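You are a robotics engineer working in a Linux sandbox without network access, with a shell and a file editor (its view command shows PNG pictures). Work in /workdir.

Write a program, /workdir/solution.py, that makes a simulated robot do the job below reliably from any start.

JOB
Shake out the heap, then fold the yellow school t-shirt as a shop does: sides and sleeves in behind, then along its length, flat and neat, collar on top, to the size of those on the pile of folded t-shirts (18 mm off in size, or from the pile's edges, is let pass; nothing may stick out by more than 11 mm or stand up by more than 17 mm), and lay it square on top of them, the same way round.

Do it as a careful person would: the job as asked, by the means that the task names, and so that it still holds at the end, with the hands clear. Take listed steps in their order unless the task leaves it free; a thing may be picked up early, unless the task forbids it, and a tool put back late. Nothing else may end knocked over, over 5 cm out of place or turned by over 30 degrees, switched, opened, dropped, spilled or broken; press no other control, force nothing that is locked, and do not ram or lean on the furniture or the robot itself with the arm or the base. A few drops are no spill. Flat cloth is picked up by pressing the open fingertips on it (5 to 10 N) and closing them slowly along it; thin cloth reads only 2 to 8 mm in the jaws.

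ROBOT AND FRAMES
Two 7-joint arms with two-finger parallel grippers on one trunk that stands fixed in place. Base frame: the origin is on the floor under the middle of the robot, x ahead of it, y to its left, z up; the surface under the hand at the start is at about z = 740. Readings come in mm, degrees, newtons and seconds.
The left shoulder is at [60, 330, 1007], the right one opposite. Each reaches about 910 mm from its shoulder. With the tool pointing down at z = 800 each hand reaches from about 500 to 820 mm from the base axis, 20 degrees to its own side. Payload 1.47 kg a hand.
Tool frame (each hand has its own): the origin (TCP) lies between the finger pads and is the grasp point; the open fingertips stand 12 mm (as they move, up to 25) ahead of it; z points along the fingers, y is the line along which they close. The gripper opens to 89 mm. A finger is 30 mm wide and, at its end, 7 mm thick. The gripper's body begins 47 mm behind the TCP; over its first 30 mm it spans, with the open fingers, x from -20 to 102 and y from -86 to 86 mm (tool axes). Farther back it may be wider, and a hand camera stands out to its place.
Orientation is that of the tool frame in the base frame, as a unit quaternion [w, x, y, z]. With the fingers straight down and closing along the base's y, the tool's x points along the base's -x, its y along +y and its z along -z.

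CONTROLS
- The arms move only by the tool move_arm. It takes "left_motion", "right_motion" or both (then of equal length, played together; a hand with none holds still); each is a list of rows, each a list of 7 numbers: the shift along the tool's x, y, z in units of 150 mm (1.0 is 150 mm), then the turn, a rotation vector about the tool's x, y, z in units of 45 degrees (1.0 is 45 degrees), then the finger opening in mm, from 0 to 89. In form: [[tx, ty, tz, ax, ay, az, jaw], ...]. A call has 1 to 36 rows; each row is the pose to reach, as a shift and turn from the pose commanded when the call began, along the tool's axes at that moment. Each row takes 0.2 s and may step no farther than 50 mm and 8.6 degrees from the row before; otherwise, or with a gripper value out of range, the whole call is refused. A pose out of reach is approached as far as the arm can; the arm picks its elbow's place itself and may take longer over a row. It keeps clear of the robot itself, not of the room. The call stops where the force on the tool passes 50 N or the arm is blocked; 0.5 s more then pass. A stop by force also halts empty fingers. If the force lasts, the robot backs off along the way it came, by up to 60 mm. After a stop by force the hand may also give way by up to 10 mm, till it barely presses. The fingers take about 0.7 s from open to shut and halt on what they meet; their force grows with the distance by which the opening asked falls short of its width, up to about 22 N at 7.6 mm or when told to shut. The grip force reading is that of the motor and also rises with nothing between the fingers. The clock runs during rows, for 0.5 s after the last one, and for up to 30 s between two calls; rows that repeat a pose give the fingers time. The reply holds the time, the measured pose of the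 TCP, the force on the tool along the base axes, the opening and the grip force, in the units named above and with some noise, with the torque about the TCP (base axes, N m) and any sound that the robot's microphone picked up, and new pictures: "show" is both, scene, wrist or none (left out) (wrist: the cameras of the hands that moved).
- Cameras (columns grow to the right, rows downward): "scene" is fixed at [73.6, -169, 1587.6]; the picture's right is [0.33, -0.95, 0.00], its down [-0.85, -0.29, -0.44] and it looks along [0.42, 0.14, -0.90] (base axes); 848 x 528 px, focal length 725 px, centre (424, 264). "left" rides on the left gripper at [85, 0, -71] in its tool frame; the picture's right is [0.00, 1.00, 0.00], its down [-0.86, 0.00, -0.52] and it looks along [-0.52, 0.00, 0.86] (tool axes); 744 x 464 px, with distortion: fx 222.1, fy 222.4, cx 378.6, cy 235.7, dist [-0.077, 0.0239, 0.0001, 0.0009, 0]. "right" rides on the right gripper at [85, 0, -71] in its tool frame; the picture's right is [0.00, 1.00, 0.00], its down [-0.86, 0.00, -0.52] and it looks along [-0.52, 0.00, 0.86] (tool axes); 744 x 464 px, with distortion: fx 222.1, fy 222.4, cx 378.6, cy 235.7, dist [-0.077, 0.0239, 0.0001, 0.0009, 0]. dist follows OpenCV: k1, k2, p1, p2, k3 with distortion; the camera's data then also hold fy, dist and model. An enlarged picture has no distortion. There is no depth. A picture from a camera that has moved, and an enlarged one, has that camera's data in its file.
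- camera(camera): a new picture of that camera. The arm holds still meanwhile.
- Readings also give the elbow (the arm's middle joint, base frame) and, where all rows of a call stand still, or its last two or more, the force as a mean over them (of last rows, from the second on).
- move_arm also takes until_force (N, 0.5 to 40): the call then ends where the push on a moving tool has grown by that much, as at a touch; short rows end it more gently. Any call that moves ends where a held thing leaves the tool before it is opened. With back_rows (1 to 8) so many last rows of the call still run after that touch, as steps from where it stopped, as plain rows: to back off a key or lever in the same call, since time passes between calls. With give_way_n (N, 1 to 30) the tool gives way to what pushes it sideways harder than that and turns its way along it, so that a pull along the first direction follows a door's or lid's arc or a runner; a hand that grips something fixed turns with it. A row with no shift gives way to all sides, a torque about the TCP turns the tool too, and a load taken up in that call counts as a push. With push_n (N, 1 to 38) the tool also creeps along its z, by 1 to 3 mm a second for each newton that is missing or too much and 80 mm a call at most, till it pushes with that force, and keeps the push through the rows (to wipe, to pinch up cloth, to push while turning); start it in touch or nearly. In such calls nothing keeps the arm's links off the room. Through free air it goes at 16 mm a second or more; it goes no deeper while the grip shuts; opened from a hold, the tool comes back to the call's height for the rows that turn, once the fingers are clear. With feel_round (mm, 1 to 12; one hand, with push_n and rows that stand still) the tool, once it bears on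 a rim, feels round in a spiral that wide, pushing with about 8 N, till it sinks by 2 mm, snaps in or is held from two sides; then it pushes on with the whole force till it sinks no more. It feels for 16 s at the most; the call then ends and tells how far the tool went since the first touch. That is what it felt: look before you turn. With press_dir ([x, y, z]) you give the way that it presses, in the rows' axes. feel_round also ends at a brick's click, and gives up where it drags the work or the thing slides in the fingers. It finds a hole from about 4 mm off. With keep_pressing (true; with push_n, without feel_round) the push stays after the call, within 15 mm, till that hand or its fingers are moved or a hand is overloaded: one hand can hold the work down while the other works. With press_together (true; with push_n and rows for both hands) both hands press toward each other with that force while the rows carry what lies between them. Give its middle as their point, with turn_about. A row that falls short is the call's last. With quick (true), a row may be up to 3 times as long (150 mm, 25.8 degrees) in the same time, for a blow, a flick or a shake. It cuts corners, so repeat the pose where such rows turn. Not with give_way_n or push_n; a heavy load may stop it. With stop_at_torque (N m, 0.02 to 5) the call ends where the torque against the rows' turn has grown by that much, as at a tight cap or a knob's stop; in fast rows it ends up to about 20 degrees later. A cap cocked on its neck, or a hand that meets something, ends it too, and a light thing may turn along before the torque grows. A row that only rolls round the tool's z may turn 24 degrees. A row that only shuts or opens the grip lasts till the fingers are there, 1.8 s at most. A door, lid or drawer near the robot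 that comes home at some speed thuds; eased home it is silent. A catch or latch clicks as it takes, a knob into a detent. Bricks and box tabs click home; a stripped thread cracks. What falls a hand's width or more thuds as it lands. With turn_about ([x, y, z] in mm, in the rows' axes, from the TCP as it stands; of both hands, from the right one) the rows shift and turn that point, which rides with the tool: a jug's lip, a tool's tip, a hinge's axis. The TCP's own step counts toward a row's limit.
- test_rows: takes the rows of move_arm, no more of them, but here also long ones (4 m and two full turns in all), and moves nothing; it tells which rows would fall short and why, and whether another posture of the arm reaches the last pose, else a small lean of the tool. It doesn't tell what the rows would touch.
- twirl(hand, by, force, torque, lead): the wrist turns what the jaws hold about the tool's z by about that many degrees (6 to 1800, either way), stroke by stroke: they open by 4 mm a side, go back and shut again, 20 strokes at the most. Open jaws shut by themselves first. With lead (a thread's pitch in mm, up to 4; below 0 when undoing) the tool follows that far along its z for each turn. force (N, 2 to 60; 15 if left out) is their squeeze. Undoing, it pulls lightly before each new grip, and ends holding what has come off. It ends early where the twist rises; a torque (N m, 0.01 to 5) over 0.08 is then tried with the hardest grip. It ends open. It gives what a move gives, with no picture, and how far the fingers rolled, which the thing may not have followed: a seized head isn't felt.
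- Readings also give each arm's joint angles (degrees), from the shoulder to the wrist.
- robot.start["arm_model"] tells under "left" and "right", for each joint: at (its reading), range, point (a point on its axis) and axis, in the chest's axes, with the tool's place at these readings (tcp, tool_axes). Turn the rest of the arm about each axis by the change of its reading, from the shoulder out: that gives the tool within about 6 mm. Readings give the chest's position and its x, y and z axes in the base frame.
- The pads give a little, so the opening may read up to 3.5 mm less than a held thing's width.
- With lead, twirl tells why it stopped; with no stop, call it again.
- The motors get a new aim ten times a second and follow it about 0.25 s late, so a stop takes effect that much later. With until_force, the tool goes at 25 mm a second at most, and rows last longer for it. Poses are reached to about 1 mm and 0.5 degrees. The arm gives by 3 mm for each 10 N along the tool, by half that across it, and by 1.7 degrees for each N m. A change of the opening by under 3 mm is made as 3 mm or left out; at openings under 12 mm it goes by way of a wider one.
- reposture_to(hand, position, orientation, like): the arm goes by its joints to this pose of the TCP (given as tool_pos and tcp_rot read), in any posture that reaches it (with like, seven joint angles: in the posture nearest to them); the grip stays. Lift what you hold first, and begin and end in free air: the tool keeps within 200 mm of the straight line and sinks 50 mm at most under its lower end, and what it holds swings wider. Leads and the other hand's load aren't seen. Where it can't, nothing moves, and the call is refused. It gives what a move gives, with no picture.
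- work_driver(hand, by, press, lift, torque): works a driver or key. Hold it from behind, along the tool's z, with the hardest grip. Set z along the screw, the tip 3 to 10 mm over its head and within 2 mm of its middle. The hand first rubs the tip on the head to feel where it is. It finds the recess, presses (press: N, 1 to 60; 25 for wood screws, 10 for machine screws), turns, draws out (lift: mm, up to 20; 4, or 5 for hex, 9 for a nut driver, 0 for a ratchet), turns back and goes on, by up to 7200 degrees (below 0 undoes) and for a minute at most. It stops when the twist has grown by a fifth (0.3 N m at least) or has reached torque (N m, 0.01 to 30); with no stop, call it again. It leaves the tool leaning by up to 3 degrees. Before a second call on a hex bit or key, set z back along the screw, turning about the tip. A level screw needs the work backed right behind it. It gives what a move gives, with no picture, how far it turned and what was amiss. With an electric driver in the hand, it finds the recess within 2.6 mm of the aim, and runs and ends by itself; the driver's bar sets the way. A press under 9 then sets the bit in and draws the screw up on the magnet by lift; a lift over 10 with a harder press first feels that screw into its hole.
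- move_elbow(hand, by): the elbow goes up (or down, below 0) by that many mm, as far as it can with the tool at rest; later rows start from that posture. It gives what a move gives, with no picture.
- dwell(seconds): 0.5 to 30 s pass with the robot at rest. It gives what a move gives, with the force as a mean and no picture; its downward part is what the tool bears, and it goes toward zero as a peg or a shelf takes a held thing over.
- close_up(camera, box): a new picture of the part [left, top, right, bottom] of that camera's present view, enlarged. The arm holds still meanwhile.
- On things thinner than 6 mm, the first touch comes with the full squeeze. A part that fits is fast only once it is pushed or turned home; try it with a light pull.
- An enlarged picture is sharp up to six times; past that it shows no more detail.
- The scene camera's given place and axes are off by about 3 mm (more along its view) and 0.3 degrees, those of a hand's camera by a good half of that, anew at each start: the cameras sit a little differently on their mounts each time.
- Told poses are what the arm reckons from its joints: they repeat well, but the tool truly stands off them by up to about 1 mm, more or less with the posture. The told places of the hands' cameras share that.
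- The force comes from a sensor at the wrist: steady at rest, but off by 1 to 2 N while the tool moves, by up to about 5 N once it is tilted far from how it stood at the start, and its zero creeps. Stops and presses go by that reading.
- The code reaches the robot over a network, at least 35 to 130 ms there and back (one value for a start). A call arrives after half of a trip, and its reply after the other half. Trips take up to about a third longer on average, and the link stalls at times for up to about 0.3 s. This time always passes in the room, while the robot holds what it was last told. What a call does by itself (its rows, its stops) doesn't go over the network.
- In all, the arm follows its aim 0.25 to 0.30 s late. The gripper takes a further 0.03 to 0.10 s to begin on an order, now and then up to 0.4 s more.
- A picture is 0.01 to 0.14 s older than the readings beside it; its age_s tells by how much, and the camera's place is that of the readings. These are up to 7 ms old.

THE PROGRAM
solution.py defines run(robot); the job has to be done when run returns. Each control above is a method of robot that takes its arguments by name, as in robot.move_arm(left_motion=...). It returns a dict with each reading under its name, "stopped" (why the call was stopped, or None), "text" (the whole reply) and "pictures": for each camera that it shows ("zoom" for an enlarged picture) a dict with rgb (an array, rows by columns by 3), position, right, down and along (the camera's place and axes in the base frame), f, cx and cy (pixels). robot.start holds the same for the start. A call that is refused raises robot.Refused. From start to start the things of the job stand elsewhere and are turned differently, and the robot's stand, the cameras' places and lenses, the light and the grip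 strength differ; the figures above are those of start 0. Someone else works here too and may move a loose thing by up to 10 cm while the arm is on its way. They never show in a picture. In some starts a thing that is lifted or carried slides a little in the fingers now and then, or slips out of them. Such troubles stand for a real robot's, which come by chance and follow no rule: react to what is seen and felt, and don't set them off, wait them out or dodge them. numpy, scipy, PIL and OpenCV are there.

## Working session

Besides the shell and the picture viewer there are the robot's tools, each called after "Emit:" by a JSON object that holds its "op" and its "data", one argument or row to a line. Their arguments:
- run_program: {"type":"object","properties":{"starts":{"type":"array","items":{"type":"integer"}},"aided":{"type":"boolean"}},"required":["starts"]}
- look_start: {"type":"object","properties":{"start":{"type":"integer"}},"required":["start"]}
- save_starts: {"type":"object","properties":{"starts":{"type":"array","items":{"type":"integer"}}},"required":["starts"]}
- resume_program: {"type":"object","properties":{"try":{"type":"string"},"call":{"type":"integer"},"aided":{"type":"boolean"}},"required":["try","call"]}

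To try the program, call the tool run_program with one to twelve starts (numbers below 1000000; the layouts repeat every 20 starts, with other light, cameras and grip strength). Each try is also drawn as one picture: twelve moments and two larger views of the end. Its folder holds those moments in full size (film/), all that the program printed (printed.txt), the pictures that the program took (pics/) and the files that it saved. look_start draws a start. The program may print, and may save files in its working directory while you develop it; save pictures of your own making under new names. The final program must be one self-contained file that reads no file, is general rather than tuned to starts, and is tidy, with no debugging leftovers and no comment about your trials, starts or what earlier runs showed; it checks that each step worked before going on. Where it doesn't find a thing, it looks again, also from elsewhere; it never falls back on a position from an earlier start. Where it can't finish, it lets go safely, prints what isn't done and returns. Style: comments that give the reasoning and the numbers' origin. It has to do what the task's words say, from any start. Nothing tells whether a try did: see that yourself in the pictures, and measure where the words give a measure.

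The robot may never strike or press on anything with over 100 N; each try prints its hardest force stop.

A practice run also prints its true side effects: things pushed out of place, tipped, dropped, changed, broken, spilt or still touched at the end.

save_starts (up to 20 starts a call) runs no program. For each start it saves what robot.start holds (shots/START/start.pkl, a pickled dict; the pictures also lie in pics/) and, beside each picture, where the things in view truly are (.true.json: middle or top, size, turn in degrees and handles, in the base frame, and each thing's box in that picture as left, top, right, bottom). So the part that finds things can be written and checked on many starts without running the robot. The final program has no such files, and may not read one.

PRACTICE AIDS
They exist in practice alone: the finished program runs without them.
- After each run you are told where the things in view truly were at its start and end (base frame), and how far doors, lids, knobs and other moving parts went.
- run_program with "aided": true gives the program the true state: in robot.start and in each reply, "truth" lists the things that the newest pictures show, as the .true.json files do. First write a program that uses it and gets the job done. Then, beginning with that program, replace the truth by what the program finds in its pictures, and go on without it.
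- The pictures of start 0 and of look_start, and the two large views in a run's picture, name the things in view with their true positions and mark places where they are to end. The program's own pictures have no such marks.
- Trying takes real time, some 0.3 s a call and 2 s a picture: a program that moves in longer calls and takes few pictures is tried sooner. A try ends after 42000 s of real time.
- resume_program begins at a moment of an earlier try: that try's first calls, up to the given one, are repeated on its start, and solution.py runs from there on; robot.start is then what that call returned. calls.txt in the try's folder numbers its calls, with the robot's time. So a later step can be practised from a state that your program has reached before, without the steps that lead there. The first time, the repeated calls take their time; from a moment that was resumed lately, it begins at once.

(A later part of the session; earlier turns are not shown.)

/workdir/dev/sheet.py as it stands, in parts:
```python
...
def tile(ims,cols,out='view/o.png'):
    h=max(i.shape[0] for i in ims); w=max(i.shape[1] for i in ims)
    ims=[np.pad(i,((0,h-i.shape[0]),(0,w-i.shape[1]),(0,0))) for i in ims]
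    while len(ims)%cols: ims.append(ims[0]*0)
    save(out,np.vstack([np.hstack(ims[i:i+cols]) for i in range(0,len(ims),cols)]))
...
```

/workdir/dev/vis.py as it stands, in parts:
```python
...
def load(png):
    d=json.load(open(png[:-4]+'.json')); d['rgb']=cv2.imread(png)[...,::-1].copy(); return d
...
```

```bash
cd /workdir; cat dev/sheet.py; cat dev/vis.py; cat dev/t_geo.py; cat dev/t_fit.py; ls view | tail -40; ls runs/005_start0 runs/005_start0/pics; cat runs/005_start0/log.txt | head -120
```

```text
import sys,glob; sys.path.insert(0,'/workdir/dev')
from vis import *
def sheet(files,out='view/o.png',w=400,cols=4,orth=False,box=(180,920,-420,500)):
    ims=[]
    for f in files:
        p=load(f)
        im=ortho(p,742,*box,s=(box[3]-box[2])/w) if orth else cv2.resize(p['rgb'],(w,int(w*.623)),interpolation=cv2.INTER_AREA)
        im=np.ascontiguousarray(im); t=f.split('/'); cv2.putText(im,t[1][-7:]+' '+t[-1][:-4],(2,12),0,.42,(255,80,255),1); ims.append(im)
    ims=[i[:ims[0].shape[0],:ims[0].shape[1]] for i in ims]
    while len(ims)%cols: ims.append(ims[0]*0)
    save(out,np.vstack([np.hstack(ims[i:i+cols]) for i in range(0,len(ims),cols)]))
import re,os
def snaps(run):
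    out={}
    for l in open(run+'/log.txt'):
        m=re.match(r'SNAP (.*) n (\d+) own (.*) neck (.*) open (.*) top',l)
        if m: out[m[1]]=dict(n=int(m[2]),own=eval(m[3]),neck=eval(m[4]),open=m[5])
    return out
def fused(files,w=380,box=(180,860,-300,440),pts=None,label=''):
    s=(box[3]-box[2])/w; ims=[ortho(load(f),744,*box,s=s) for f in files]
    sc=[cv2.blur((np.minimum(i[...,0],i[...,1]).astype('f4')-i[...,2]>40).astype('f4'),(1,1))+.1*(i.max(2)>60) for i in ims]
    tot=[(x>.5).sum() for x in sc]; im=ims[int(np.argmax(tot))].copy()
    for k,p in enumerate(pts or []):
        c=(int((box[3]-p[1])/s),int((box[1]-p[0])/s)); cv2.circle(im,c,2,(255,0,0),-1); cv2.putText(im,'0123n'[k],(c[0]+3,c[1]),0,.45,(255,0,0),1)
    cv2.putText(im,label,(2,12),0,.45,(255,255,255),1); return im
def tile(ims,cols,out='view/o.png'):
    h=max(i.shape[0] for i in ims); w=max(i.shape[1] for i in ims)
    ims=[np.pad(i,((0,h-i.shape[0]),(0,w-i.shape[1]),(0,0))) for i in ims]
    while len(ims)%cols: ims.append(ims[0]*0)
    save(out,np.vstack([np.hstack(ims[i:i+cols]) for i in range(0,len(ims),cols)]))
def runs(n): return sorted(glob.glob(f'runs/{n:03d}_start*'),key=lambda r:int(re.search(r'start(\d+)',r)[1]))
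import numpy as np, cv2, pickle, json
def project(pic, P):
    P=np.asarray(P,float); d=P-np.asarray(pic['position'])
    z=d@np.asarray(pic['along']); zz=np.where(z>1,z,1)
    x=d@np.asarray(pic['right'])/zz; y=d@np.asarray(pic['down'])/zz
    ok=z>1
    if pic.get('dist') is not None:
        k1,k2,p1,p2,k3=pic['dist']; r2=x*x+y*y
        ok&=r2<6
        g=1+k1*r2+k2*r2**2+k3*r2**3
        x,y=x*g+2*p1*x*y+p2*(r2+2*x*x), y*g+p1*(r2+2*y*y)+2*p2*x*y
    u=pic['cx']+pic['f']*x; v=pic['cy']+pic.get('fy',pic['f'])*y
    return np.where(ok,u,-1e4),np.where(ok,v,-1e4)
def ortho(pic,z=740,x0=100,x1=1100,y0=-950,y1=600,s=2):
    xs=np.arange(x1,x0,-s); ys=np.arange(y1,y0,-s)
    X,Y=np.meshgrid(xs,ys,indexing='ij')
    u,v=project(pic,np.stack([X,Y,np.full(X.shape,z)],-1))
    return cv2.remap(pic['rgb'],u.astype('f4'),v.astype('f4'),cv2.INTER_LINEAR)
def grid(im,x1=1100,y1=600,s=2,step=100):
    im=im.copy()
    for x in range(int(x1//step*step),int(x1-im.shape[0]*s),-step):
        r=int((x1-x)/s); im[r,::4]=255; cv2.putText(im,str(x),(0,r),0,.35,(255,255,255))
    for y in range(int(y1//step*step),int(y1-im.shape[1]*s),-step):
        c=int((y1-y)/s); im[::4,c]=255; cv2.putText(im,str(y),(c,10),0,.35,(255,255,255))
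    return im
def load(png):
    d=json.load(open(png[:-4]+'.json')); d['rgb']=cv2.imread(png)[...,::-1].copy(); return d
def save(p,im): cv2.imwrite(p,np.ascontiguousarray(im[...,::-1]))
exec(open('dev/core.py').read()); exec(open('dev/shape.py').read())
def bestyaw(h,xy,close):
    az=heading(np.asarray(xy)-SHOULDER[h][:2])
    return [legal_yaw(h,xy,heading(close)+k) for k in (90,-90)]
def side(C,th,s):
    hd=way(th); n=perp(hd)*s; P=lambda dn,v:C+(dn-233)*hd+v*n
    best=(-999,0,'')
    for hh in HANDS:
        hs=OTHER[hh]; path=[(P(440,170-t*105),P(165,235-t*250),765+np.sin(np.pi*t)*30,765+np.sin(np.pi*t)*90) for t in (0,.33,.66,1)]
        lean=max(np.linalg.norm(reach_lean(h,[*p,765],limit=638)) for h,p in ((hh,path[0][0]),(hs,path[0][1])))
        for y1 in bestyaw(hh,path[0][0],n):
            for y2 in bestyaw(hs,path[0][1],n):
                g=min(clearance(*[{hh:pose(hh,a,za,y1,40),hs:pose(hs,b,zb,y2,40)}[h] for h in HANDS]) for a,b,za,zb in path)
                if min(g,60)-3*lean>min(best[0],60)-3*best[1]: best=(round(g),round(lean),hh[0])
    return best
for th in (180,170,160,0,15,25,35,45,60,90):
    res=[]
    for cx in (450,480,510):
        for cy in (0,30,60,90):
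            C=np.array([cx,cy]); hd=way(th); O=C+(OUTLINE[:,:1]-233)*hd+OUTLINE[:,1:]*perp(hd)
            if O[:,0].min()<205 or O[:,1].min()<-262 or O[:,1].max()>415: continue
            a,b=side(C,th,1),side(C,th,-1); res.append((min(min(a[0],60)-3*a[1],min(b[0],60)-3*b[1]),cx,cy,a,b))
    res.sort(reverse=True); print(th,res[:3])
import sys; sys.path.insert(0,'dev')
from sheet import *
exec(open('dev/core.py').read()); exec(open('dev/shape.py').read())
ims=[]
for r in runs(5):
    S=snaps(r); z=sorted(glob.glob(r+'/pics/*zoom.png'))
    for tag,fs in (('diagview',z[:1]),('flat',z[1:])):
        pics=[load(f) for f in fs]; m=fill(outline_of(biggest(np.any([yellow_map(p) for p in pics],0))))
        t0=time.time(); F=fits(m); f=F[0]; dt=time.time()-t0
        im=np.max([rectify(p,p['rgb'],743) for p in pics],0).copy()
        for q,mm in zip(cells(f.place(EDGE)),f.d<14): cv2.circle(im,(int(q[1]),int(q[0])),1,(255,0,0) if mm else (0,0,255),-1)
        im=np.ascontiguousarray(im[70:400,50:400]); 
        cv2.putText(im,f"{r[-2:]} s{f.score:.0f} o{f.outside/100:.0f} c{f.cover:.2f} h{f.shown((466,176)):.1f},{f.shown((466,-176)):.1f} s{f.shown((40,130)):.1f},{f.shown((40,-130)):.1f}",(0,12),0,.45,(255,255,255)); ims.append(cv2.resize(im,None,fx=.76,fy=.76,interpolation=cv2.INTER_AREA))
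print(dt); tile(ims,6)
a.png
b.png
o.png
scenes0.png
scenes1.png
runs/005_start0:
calls.txt
film
film.png
log.txt
pics
printed.txt
solution.py

runs/005_start0/pics:
000_left.json
000_left.png
000_right.json
000_right.png
000_scene.json
000_scene.png
005_scene.json
005_scene.png
006_left.json
006_left.png
007_right.json
007_right.png
011_right.json
011_right.png
013_right.json
013_right.png
016_scene.json
016_scene.png
017_left.json
017_left.png
018_right.json
018_right.png
023_left.json
023_left.png
026_scene.json
026_scene.png
027_left.json
027_left.png
028_right.json
028_right.png
030_scene.json
030_scene.png
031_left.json
031_left.png
032_right.json
032_right.png
033_zoom.json
033_zoom.png
038_left.json
038_left.png
039_right.json
039_right.png
042_left.json
042_left.png
044_scene.json
044_scene.png
045_left.json
045_left.png
046_right.json
046_right.png
047_zoom.json
047_zoom.png
048_zoom.json
048_zoom.png
  #1 rows 17q t 6.2 dt 6.2 real 248 gap 202 
      left [430.0, 520.0, 1120.0, 270.0, 0.0, -12.0, 89.0] off 0.3 0.2 open 88.8 F [0.2, -0.2, 0.2]
      right [417.5, -68.7, 800.0, -180.0, 0.0, 0.0, 0.0] off 0.6 0.2 open 13.3 F [0.0, -0.3, 0.9]
  #2 rows 26q t 13.8 dt 7.6 real 463 gap 196 
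      left [430.0, 230.0, 1120.0, 270.0, 0.0, -12.0, 89.0] off 2.0 0.2 open 88.8 F [0.2, -0.4, 0.2]
      right [430.0, -330.0, 1120.0, -270.0, 0.0, 12.0, 89.0] off 1.1 0.4 open 88.8 F [0.0, 0.1, -0.1]
SNAP laid0 n 5 own [[374.0, -79.0, 748.0], [444.0, -131.0, 751.0], [474.0, -173.0, 741.0], [358.0, 52.0, 751.0]] neck [556.0, -103.0, 742.0] open 0.3 top 814.0
tail [368.0, 52.0] [0.2, -1.0]
  #6 rows 11q t 18.6 dt 4.8 real 124 gap 292 
      left [371.7, 32.3, 792.6, 280.5, 0.0, 0.0, 0.0] off 2.3 0.2 open 4.1 F [-0.3, -0.1, -0.4]
  #7 rows 9q t 21.9 dt 3.3 real 126 gap 334 
      left [440.0, -60.0, 1380.0, 250.0, 25.1, -25.8, 0.0] off 0.5 0.3 open 4.1 F [-0.1, -0.8, 0.1]
      right [430.0, -480.0, 1050.0, -270.0, 0.0, 12.0, 89.0] off 1.0 0.1 open 88.8 F [0.1, 0.5, 0.0]
SNAP hang n 8 own [[400.0, -24.0, 1010.0], [380.0, -109.0, 838.0], [476.0, -107.0, 898.0], [452.0, -46.0, 1368.0]] neck [496.0, -83.0, 1145.0] open 0.1 top 1379.0
  #9 rows 7q t 25.1 dt 3.2 real 104 gap 321 
      left [440.0, -60.0, 1380.0, 250.0, 25.1, -25.8, 0.0] off 0.4 0.1 open 4.1 F [0.0, -0.7, -0.2]
SNAP hang shaken n 10 own [[416.0, -12.0, 1012.0], [379.0, -38.0, 842.0], [465.0, -101.0, 887.0], [452.0, -46.0, 1369.0]] neck [509.0, -99.0, 1139.0] open 0.1 top 1380.0
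  #11 rows 12q t 29.0 dt 3.9 real 156 gap 257 
      left [420.0, 540.0, 830.0, 270.0, 0.0, 0.0, 0.0] off 2.0 0.2 open 4.1 F [0.0, -0.1, -0.1]
      right [430.0, -100.0, 1080.0, -270.0, 0.0, 12.0, 89.0] off 0.9 0.1 open 88.8 F [-0.1, 0.2, -0.1]
SNAP laid1 n 14 own [[439.0, 276.0, 741.0], [358.0, 191.0, 741.0], [473.0, 136.0, 742.0], [422.0, 559.0, 822.0]] neck [498.0, 327.0, 742.0] open 0.3 top 829.0
tail [488.0, 82.0] [-0.4, 0.9]
  #15 rows 11q t 34.4 dt 5.4 real 410 gap 296 
      right [480.9, 100.7, 792.6, -249.2, 0.0, 0.0, 0.0] off 0.2 0.1 open 4.8 F [-0.1, 0.5, -0.2]
  #16 rows 5q t 36.9 dt 2.5 real 175 gap 308 
      left [480.0, 291.8, 1150.0, 270.0, 0.0, 0.0, 0.0] off 1.4 0.2 open 4.1 F [0.1, -0.2, -0.1]
      right [480.0, -151.8, 1150.0, -270.0, 0.0, 0.0, 0.0] off 0.8 0.4 open 4.8 F [0.3, 0.8, -0.1]
  #17 rows 22 t 38.9 dt 2.0 real 143 gap 345 stopped in row 6 (left hand): the force on the tool changed by as much as was asked; the commanded pose now lies on the row's line, as far along as the tool got
      left [480.0, 421.8, 1150.0, 270.0, 0.0, 0.0, 0.0] off 103.4 0.2 open 4.1 F [0.0, -2.2, -0.1]
      right [480.0, -281.8, 1150.0, -270.0, 0.0, 0.0, 0.0] off 105.7 0.3 open 4.8 F [0.0, 2.5, -0.4]
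stretched to 494.5
SNAP diag taut n 18 own [[464.0, 161.0, 816.0], [465.0, -163.0, 865.0], [486.0, -133.0, 1129.0], [480.0, 339.0, 1141.0]] neck [487.0, 82.0, 1029.0] open 0.1 top 1159.0
  #19 rows 14q t 42.8 dt 3.9 real 224 gap 360 
      left [290.0, 312.3, 790.0, 270.0, 0.0, 0.0, 0.0] off 0.7 0.2 open 4.1 F [0.3, -1.4, -0.1]
      right [290.0, -172.3, 790.0, -270.0, 0.0, 0.0, 0.0] off 1.6 0.2 open 4.8 F [-0.1, 1.6, -0.1]
SNAP diaglaid n 22 own [[592.0, 160.0, 742.0], [532.0, -179.0, 744.0], [297.0, -132.0, 771.0], [291.0, 333.0, 781.0]] neck [381.0, 80.0, 746.0] open 0.6 top 800.0
held {'left': 3, 'right': 2} [341.9, 550.1, 445.2, 22.0] [453.1, 247.5, 46.4, 506.5]
  #23 rows 4q t 45.9 dt 3.1 real 156 gap 375 
      left [450.0, 290.0, 1120.0, 270.0, 0.0, -12.0, 89.0] off 0.9 0.4 open 88.8 F [0.0, -0.2, 0.4]
SNAP diagview n 26 own [[586.0, 161.0, 742.0], [534.0, -181.0, 744.0], [298.0, -134.0, 770.0], [251.0, 315.0, 748.0]] neck [380.0, 72.0, 746.0] open 0.6 top 800.0
third [586.0, 156.0] [-0.9, -0.5]
  #28 rows 11q t 50.4 dt 4.5 real 232 gap 278 
      left [572.8, 148.9, 792.6, 208.1, 0.0, 0.0, 0.0] off 0.8 0.3 open 3.7 F [0.2, 0.2, 0.1]
  #29 rows 9q t 54.2 dt 3.8 real 225 gap 272 
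      left [480.0, 274.0, 1270.0, 270.0, 0.0, 0.0, 0.0] off 0.8 0.4 open 3.7 F [0.1, -0.1, -0.5]
      right [480.0, -134.0, 1270.0, -270.0, 3.6, 1.7, 0.0] off 1.2 0.3 open 4.8 F [0.1, 0.7, -0.4]
  #30 rows 20 t 57.5 dt 3.3 real 175 gap 313 stopped in row 11 (left hand): the force on the tool changed by as much as was asked; the commanded pose now lies on the row's line, as far along as the tool got
      left [480.0, 394.0, 1270.0, 270.0, 0.0, 0.0, 0.0] off 65.7 0.2 open 3.7 F [0.1, -2.4, -0.2]
      right [480.0, -254.0, 1270.0, -270.0, 0.0, 0.0, 0.0] off 63.0 2.3 open 4.8 F [0.5, 2.5, -0.3]
stretched to 519.3
SNAP third taut n 32 own [[480.0, 345.0, 1248.0], [485.0, 56.0, 1068.0], [486.0, -150.0, 1252.0], [452.0, 114.0, 946.0]] neck [444.0, 24.0, 1211.0] open 0.1 top 1279.0
  #33 rows 22q t 63.6 dt 6.1 real 321 gap 388 
      left [285.0, 326.7, 772.0, 270.0, 0.0, 0.0, 0.0] off 1.5 0.3 open 3.7 F [-0.1, -1.8, 0.5]
      right [285.0, -186.7, 772.0, -270.0, 0.0, 0.0, 0.0] off 4.6 0.3 open 4.8 F [0.2, 2.3, 0.6]
SNAP flat0 n 34 own [[283.0, 343.0, 749.0], [436.0, 57.0, 769.0], [290.0, -149.0, 758.0], [503.0, 116.0, 741.0]] neck [294.0, 28.0, 742.0] open 0.3 top 787.0
  #35 rows 5q t 66.1 dt 2.5 real 65 gap 399 
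      left [480.0, 330.0, 1120.0, 270.0, 0.0, -12.0, 89.0] off 0.8 0.3 open 88.8 F [0.0, 0.0, 0.1]
      right [480.0, -230.0, 1120.0, -270.0, 0.0, 12.0, 89.0] off 0.9 0.6 open 88.8 F [0.1, 0.1, -0.2]
SNAP flat n 38 own [[277.0, 311.0, 745.0], [437.0, 52.0, 771.0], [322.0, -165.0, 759.0], [501.0, 116.0, 741.0]] neck [296.0, 21.0, 742.0] open 0.4 top 781.0
```

View /workdir/start0/pics/000_scene.png

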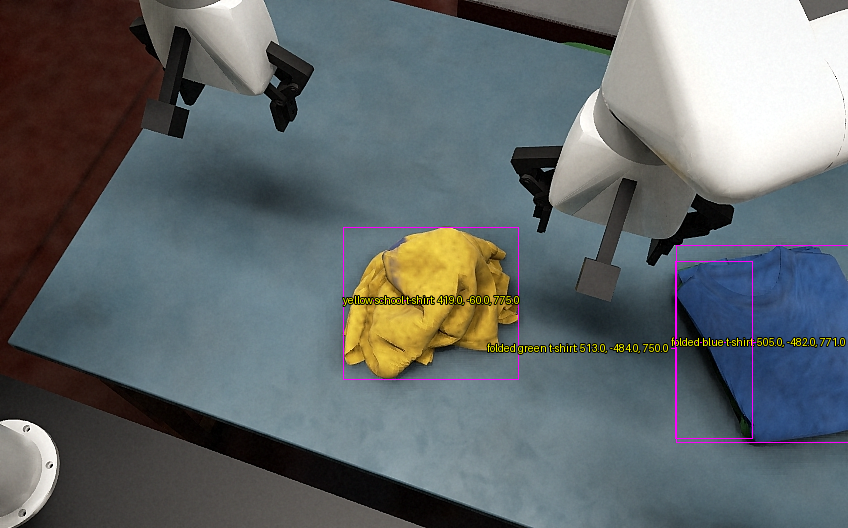

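```bash
cd /workdir; python3 dev/t_fit.py; python3 - <<'E'
import json
print(json.dumps(json.load(open('shots/0/pics/000_scene.true.json')))[:2500])
E
```

```text
0.10029101371765137
{"time_s": 0.0, "things": [{"name": "yellow school t-shirt", "centre": [419.0, -60.0, 775.0], "corners": [[457.0, 25.0, 750.0], [310.0, 8.0, 744.0], [391.0, -160.0, 746.0], [516.0, -126.0, 750.0]], "top_z": 868.0, "own_corners": [[338.0, -55.0, 742.0], [414.0, -37.0, 741.0], [436.0, -158.0, 741.0], [358.0, 13.0, 743.0]], "lies_open": 0.17, "neck": [510.0, -113.0, 741.0], "box": [343, 227, 518, 379]}, {"name": "folded blue t-shirt", "centre": [505.0, -482.0, 771.0], "size": [215.0, 244.0, 21.0], "yaw": -57.0, "tilt": 0, "foot_top_z": [761.0, 781.0], "box": [676, 245, 848, 442]}, {"name": "folded green t-shirt", "centre": [513.0, -484.0, 750.0], "size": [215.0, 244.0, 21.0], "yaw": -60.0, "tilt": 0, "foot_top_z": [740.0, 761.0], "box": [675, 261, 752, 438]}]}
```

View /workdir/view/o.png

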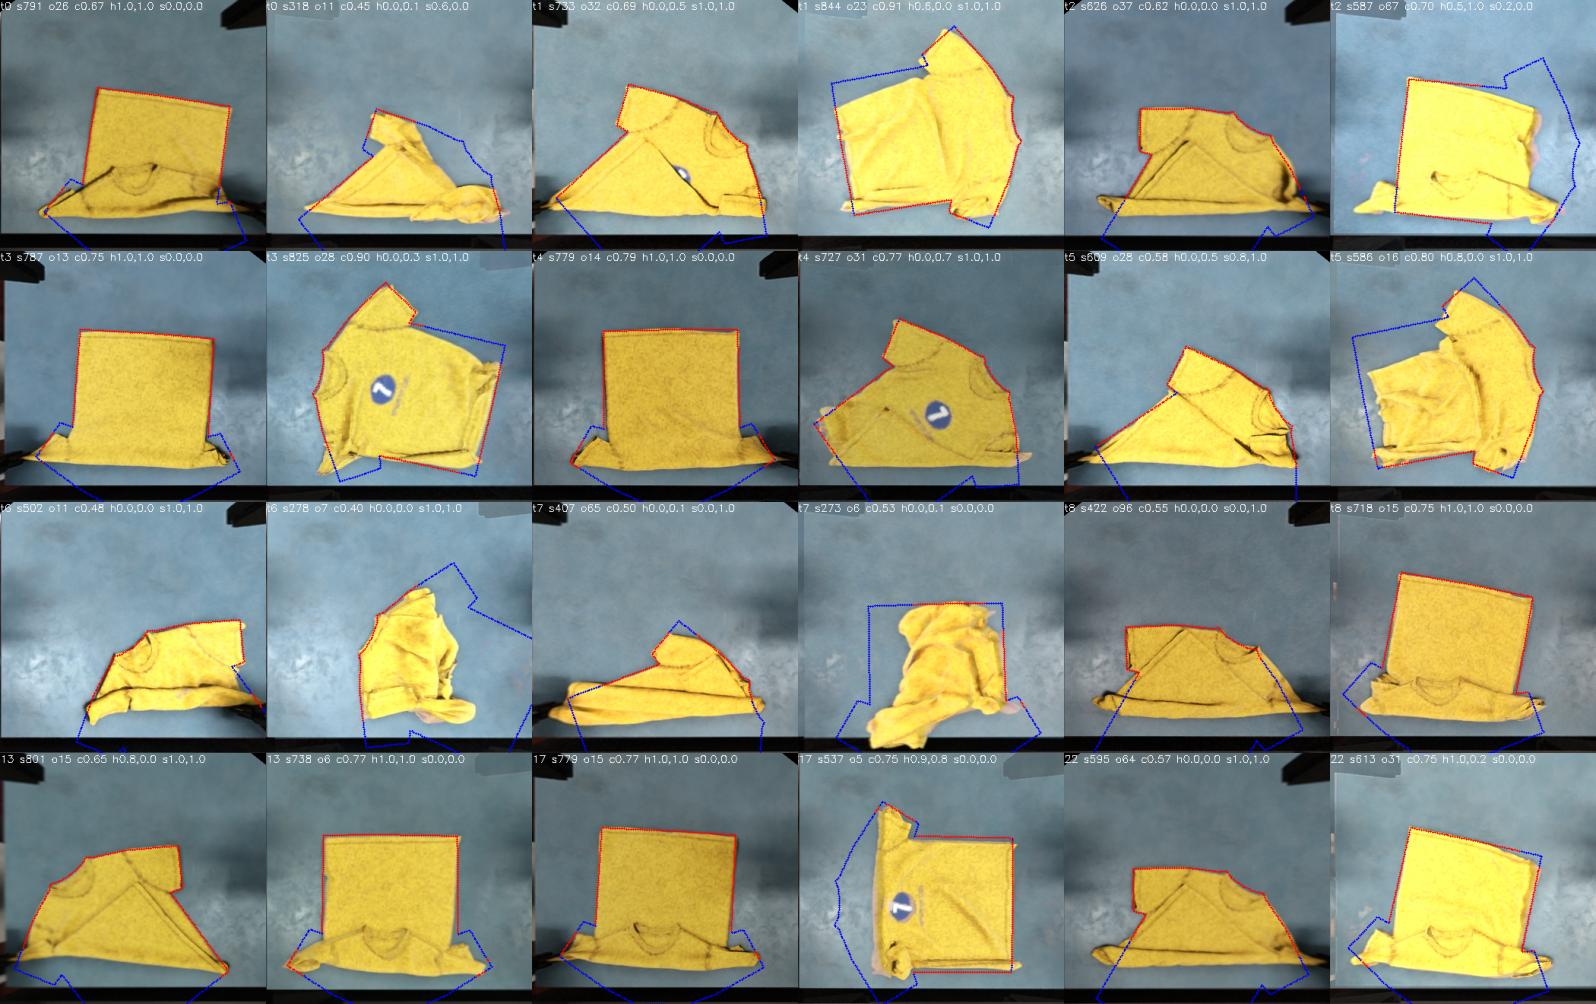

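View /workdir/runs/003_start0/pics/003_zoom.png

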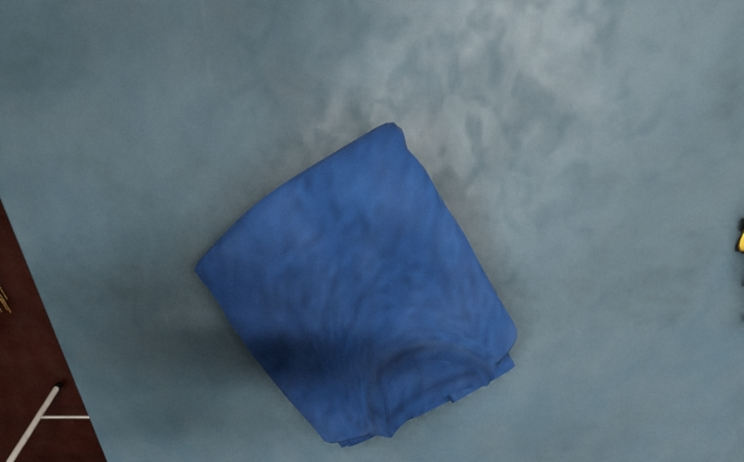

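```bash
cd /workdir; cat runs/005_start3/calls.txt | head -50; cat > solution.py <<'E'
import time
def run(robot):
    print('begin', time.strftime('%H:%M:%S'), robot.start['clock'], list(robot.start.get('pictures', {})))
    robot.dwell(seconds=2)
    print('end', time.strftime('%H:%M:%S'))
E
```

```text
1 6.0 s move_arm
2 13.8 s move_arm
3 13.9 s camera
4 14.0 s camera
5 14.2 s camera
6 22.7 s move_arm
7 25.2 s move_arm
8 25.3 s camera
9 28.5 s move_arm
10 28.6 s camera
11 32.5 s move_arm
12 32.6 s camera
13 32.7 s camera
14 32.9 s camera
15 37.8 s move_arm
16 40.3 s move_arm
17 42.5 s move_arm
18 42.6 s camera
19 46.1 s move_arm
20 46.2 s camera
21 46.3 s camera
22 46.5 s camera
23 49.2 s move_arm
24 49.3 s camera
25 49.4 s camera
26 49.5 s camera
27 49.7 s close_up
28 55.1 s move_arm
29 58.9 s move_arm
30 61.9 s move_arm
31 62.0 s camera
32 62.2 s camera
33 68.3 s move_arm
34 68.4 s camera
35 71.3 s move_arm
36 71.5 s camera
37 71.6 s camera
38 71.7 s camera
39 71.8 s close_up
40 71.9 s close_up
```

Emit:
{"op": "resume_program", "data": {
  "try": "005_start3",
  "call": 1
}}

```text
start 3: the program ran to its end; ended at 9 s after 1 calls; force stops 0; side effects: school tee is still touched; picture: runs/006_start3/film.png
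truly, at the start (base frame, mm): yellow school t-shirt middle [401.0, -80.0, 775.0], its own corners (two of the hem, then the upper outer ends) [[482.0, -85.0, 742.0], [406.0, -103.0, 741.0], [384.0, 18.0, 741.0], [462.0, -153.0, 743.0]], the middle of its top edge [310.0, -27.0, 741.0], 17% lying open; folded blue t-shirt middle [472.0, -432.0, 771.0], turned -87.0 degrees
truly, at the end (base frame, mm): yellow school t-shirt middle [402.0, -84.0, 766.0], its own corners (two of the hem, then the upper outer ends) [[485.0, -85.0, 742.0], [406.0, -102.0, 742.0], [390.0, 14.0, 741.0], [462.0, -153.0, 743.0]], the middle of its top edge [309.0, -27.0, 742.0], 17% lying open; folded blue t-shirt middle [472.0, -432.0, 771.0], turned -87.0 degrees; folded green t-shirt middle [478.0, -437.0, 750.0], turned -89.0 degrees
begin 01:29:36 6.0 []
end 01:31:10
```

Emit:
{"op": "resume_program", "data": {
  "try": "005_start4",
  "call": 1
}}

```text
start 4: the program ran to its end; ended at 9 s after 1 calls; force stops 0; side effects: school tee is still touched; picture: runs/007_start4/film.png
truly, at the start (base frame, mm): yellow school t-shirt middle [401.0, -80.0, 775.0], its own corners (two of the hem, then the upper outer ends) [[482.0, -85.0, 742.0], [406.0, -103.0, 741.0], [384.0, 18.0, 741.0], [462.0, -153.0, 743.0]], the middle of its top edge [310.0, -27.0, 741.0], 17% lying open; folded blue t-shirt middle [375.0, -449.0, 771.0], turned -75.0 degrees; folded green t-shirt middle [382.0, -452.0, 750.0], turned -78.0 degrees
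truly, at the end (base frame, mm): yellow school t-shirt middle [402.0, -82.0, 767.0], its own corners (two of the hem, then the upper outer ends) [[484.0, -84.0, 742.0], [404.0, -100.0, 742.0], [386.0, 16.0, 741.0], [462.0, -153.0, 743.0]], the middle of its top edge [308.0, -28.0, 742.0], 17% lying open; folded blue t-shirt middle [375.0, -449.0, 771.0], turned -75.0 degrees; folded green t-shirt middle [382.0, -452.0, 750.0], turned -78.0 degrees
begin 01:36:02 6.8 []
end 01:37:40
```

```bash
cd /workdir
python3 - <<'E'
import sys; sys.path.insert(0,'dev')
from sheet import *
ims=[]
for r in ['runs/005_start1','runs/005_start3','runs/005_start4','runs/005_start13']:
    for n in ('023_left','038_left','042_left'):
        f=glob.glob(f'{r}/pics/{n}.png')
        if not f: continue
        im=load(f[0])['rgb'][130:400,230:530]; ims.append(cv2.resize(im,None,fx=1.3,fy=1.3,interpolation=cv2.INTER_CUBIC))
tile(ims,3,'view/a.png')
E
```

```text
(no output)
```

View /workdir/view/a.png

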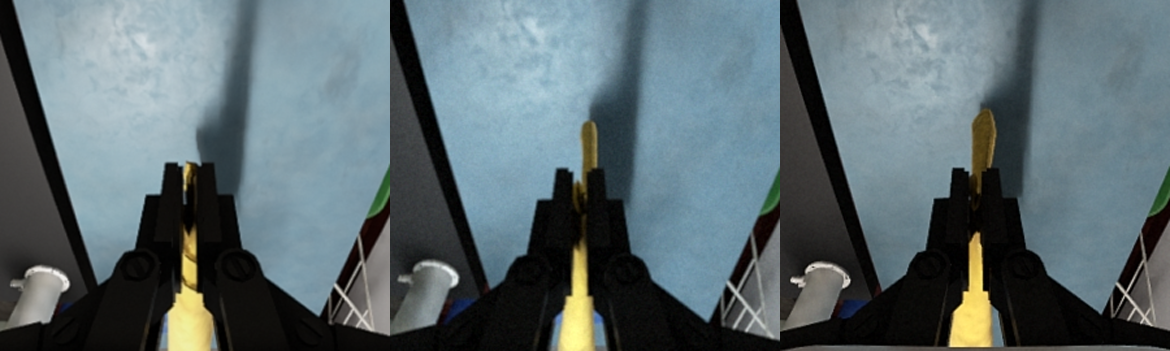

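View /workdir/runs/005_start3/pics/047_zoom.png

```text
The path /workdir/runs/005_start3/pics/047_zoom.png does not exist. Please provide a valid path.
```

```bash
cd /workdir; ls runs/005_start3/pics/*.png | tr '\n' ' '; python3 - <<'E'
import sys; sys.path.insert(0,'dev')
from sheet import *
ims=[]
for r in ['runs/005_start1','runs/005_start3','runs/005_start17','runs/005_start13']:
    z=sorted(glob.glob(r+'/pics/*zoom.png'))
    ims.append(load(z[1])['rgb'])
tile(ims,2,'view/a.png')
E
```

```text
runs/005_start3/pics/000_left.png runs/005_start3/pics/000_right.png runs/005_start3/pics/000_scene.png runs/005_start3/pics/005_scene.png runs/005_start3/pics/006_left.png runs/005_start3/pics/007_right.png runs/005_start3/pics/011_right.png runs/005_start3/pics/014_right.png runs/005_start3/pics/016_scene.png runs/005_start3/pics/017_left.png runs/005_start3/pics/018_right.png runs/005_start3/pics/023_left.png runs/005_start3/pics/026_scene.png runs/005_start3/pics/027_left.png runs/005_start3/pics/028_right.png runs/005_start3/pics/030_scene.png runs/005_start3/pics/031_left.png runs/005_start3/pics/032_right.png runs/005_start3/pics/033_zoom.png runs/005_start3/pics/039_left.png runs/005_start3/pics/040_right.png runs/005_start3/pics/043_left.png runs/005_start3/pics/045_scene.png runs/005_start3/pics/046_left.png runs/005_start3/pics/047_right.png runs/005_start3/pics/048_zoom.png runs/005_start3/pics/049_zoom.png 
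```

View /workdir/view/a.png

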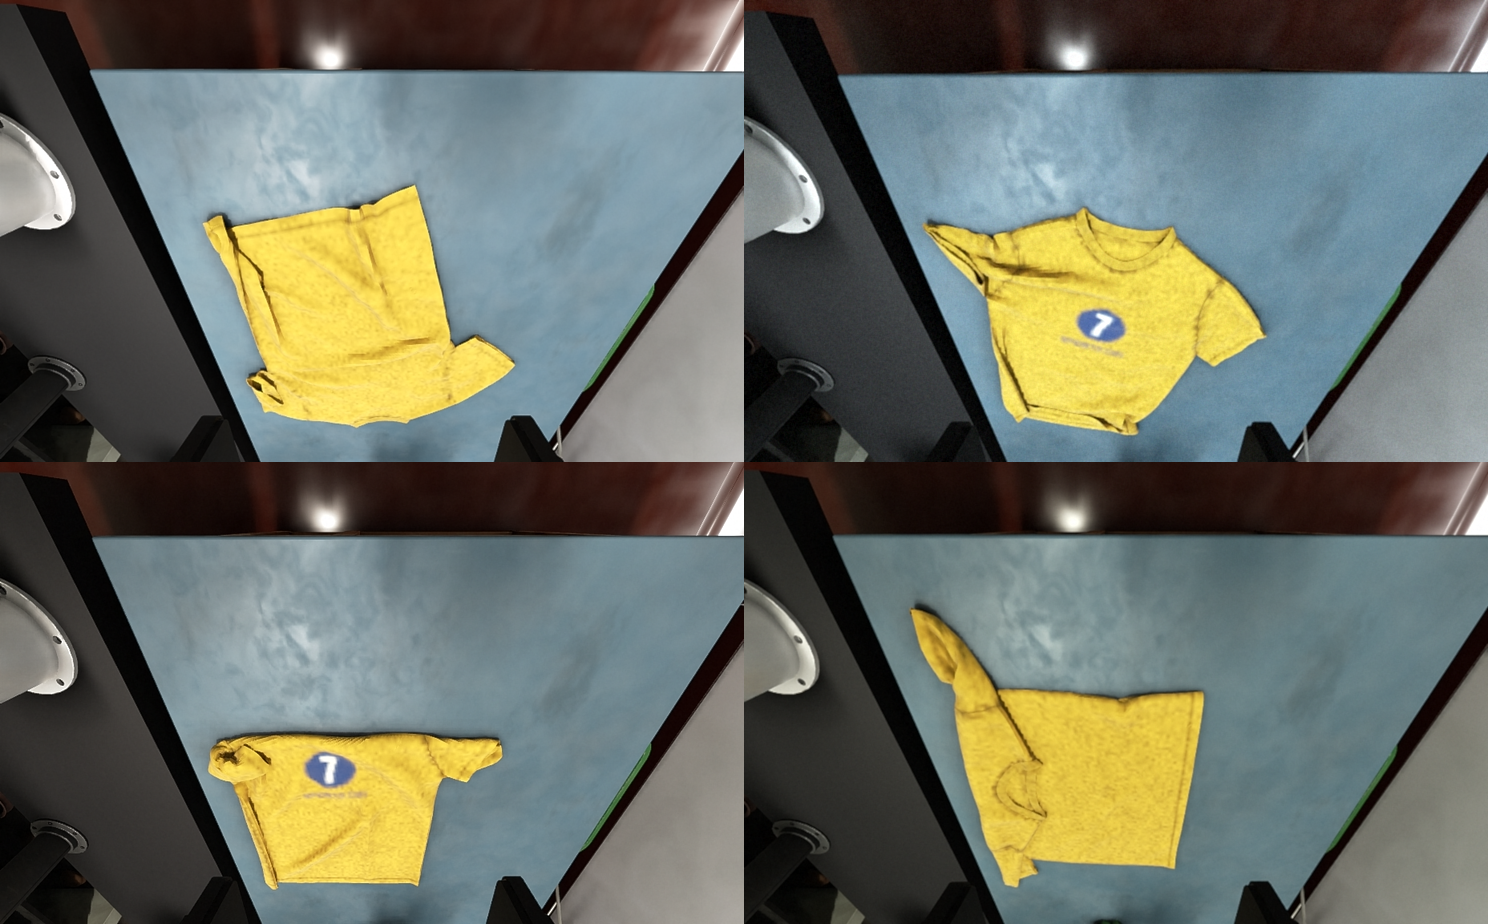

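```bash
cd /workdir; grep -n "test_rows" -r dev/*.py | head; grep -h -i -A3 "rows.*fall\|would" runs/002_start0/printed.txt runs/003_start0/printed.txt | cut -c1-600 | head -30; python3 - <<'E'
import json,glob
for n in range(20):
    t=json.load(open(f'shots/{n}/pics/000_scene.true.json'))['things']
    b=[x for x in t if 'blue' in x['name']]
    print(n,b and (b[0]['centre'][:2],b[0]['yaw']+90),end=' | ')
E
```

```text
0 ([505.0, -482.0], 33.0) | 1 ([400.0, -466.0], 19.0) | 2 ([401.0, -440.0], -5.0) | 3 ([472.0, -432.0], 3.0) | 4 ([375.0, -449.0], 15.0) | 5 ([394.0, -408.0], 12.0) | 6 ([515.0, -426.0], 28.0) | 7 ([515.0, -463.0], 8.0) | 8 ([455.0, -431.0], 21.0) | 9 ([431.0, -466.0], -23.0) | 10 ([409.0, -531.0], -11.0) | 11 ([419.0, -447.0], 7.0) | 12 ([412.0, -448.0], 13.0) | 13 ([423.0, -424.0], 32.0) | 14 ([501.0, -429.0], 22.0) | 15 ([422.0, -434.0], -4.0) | 16 ([451.0, -461.0], -26.0) | 17 ([485.0, -431.0], 7.0) | 18 ([370.0, -532.0], 0.0) | 19 ([423.0, -438.0], -17.0) | 
```

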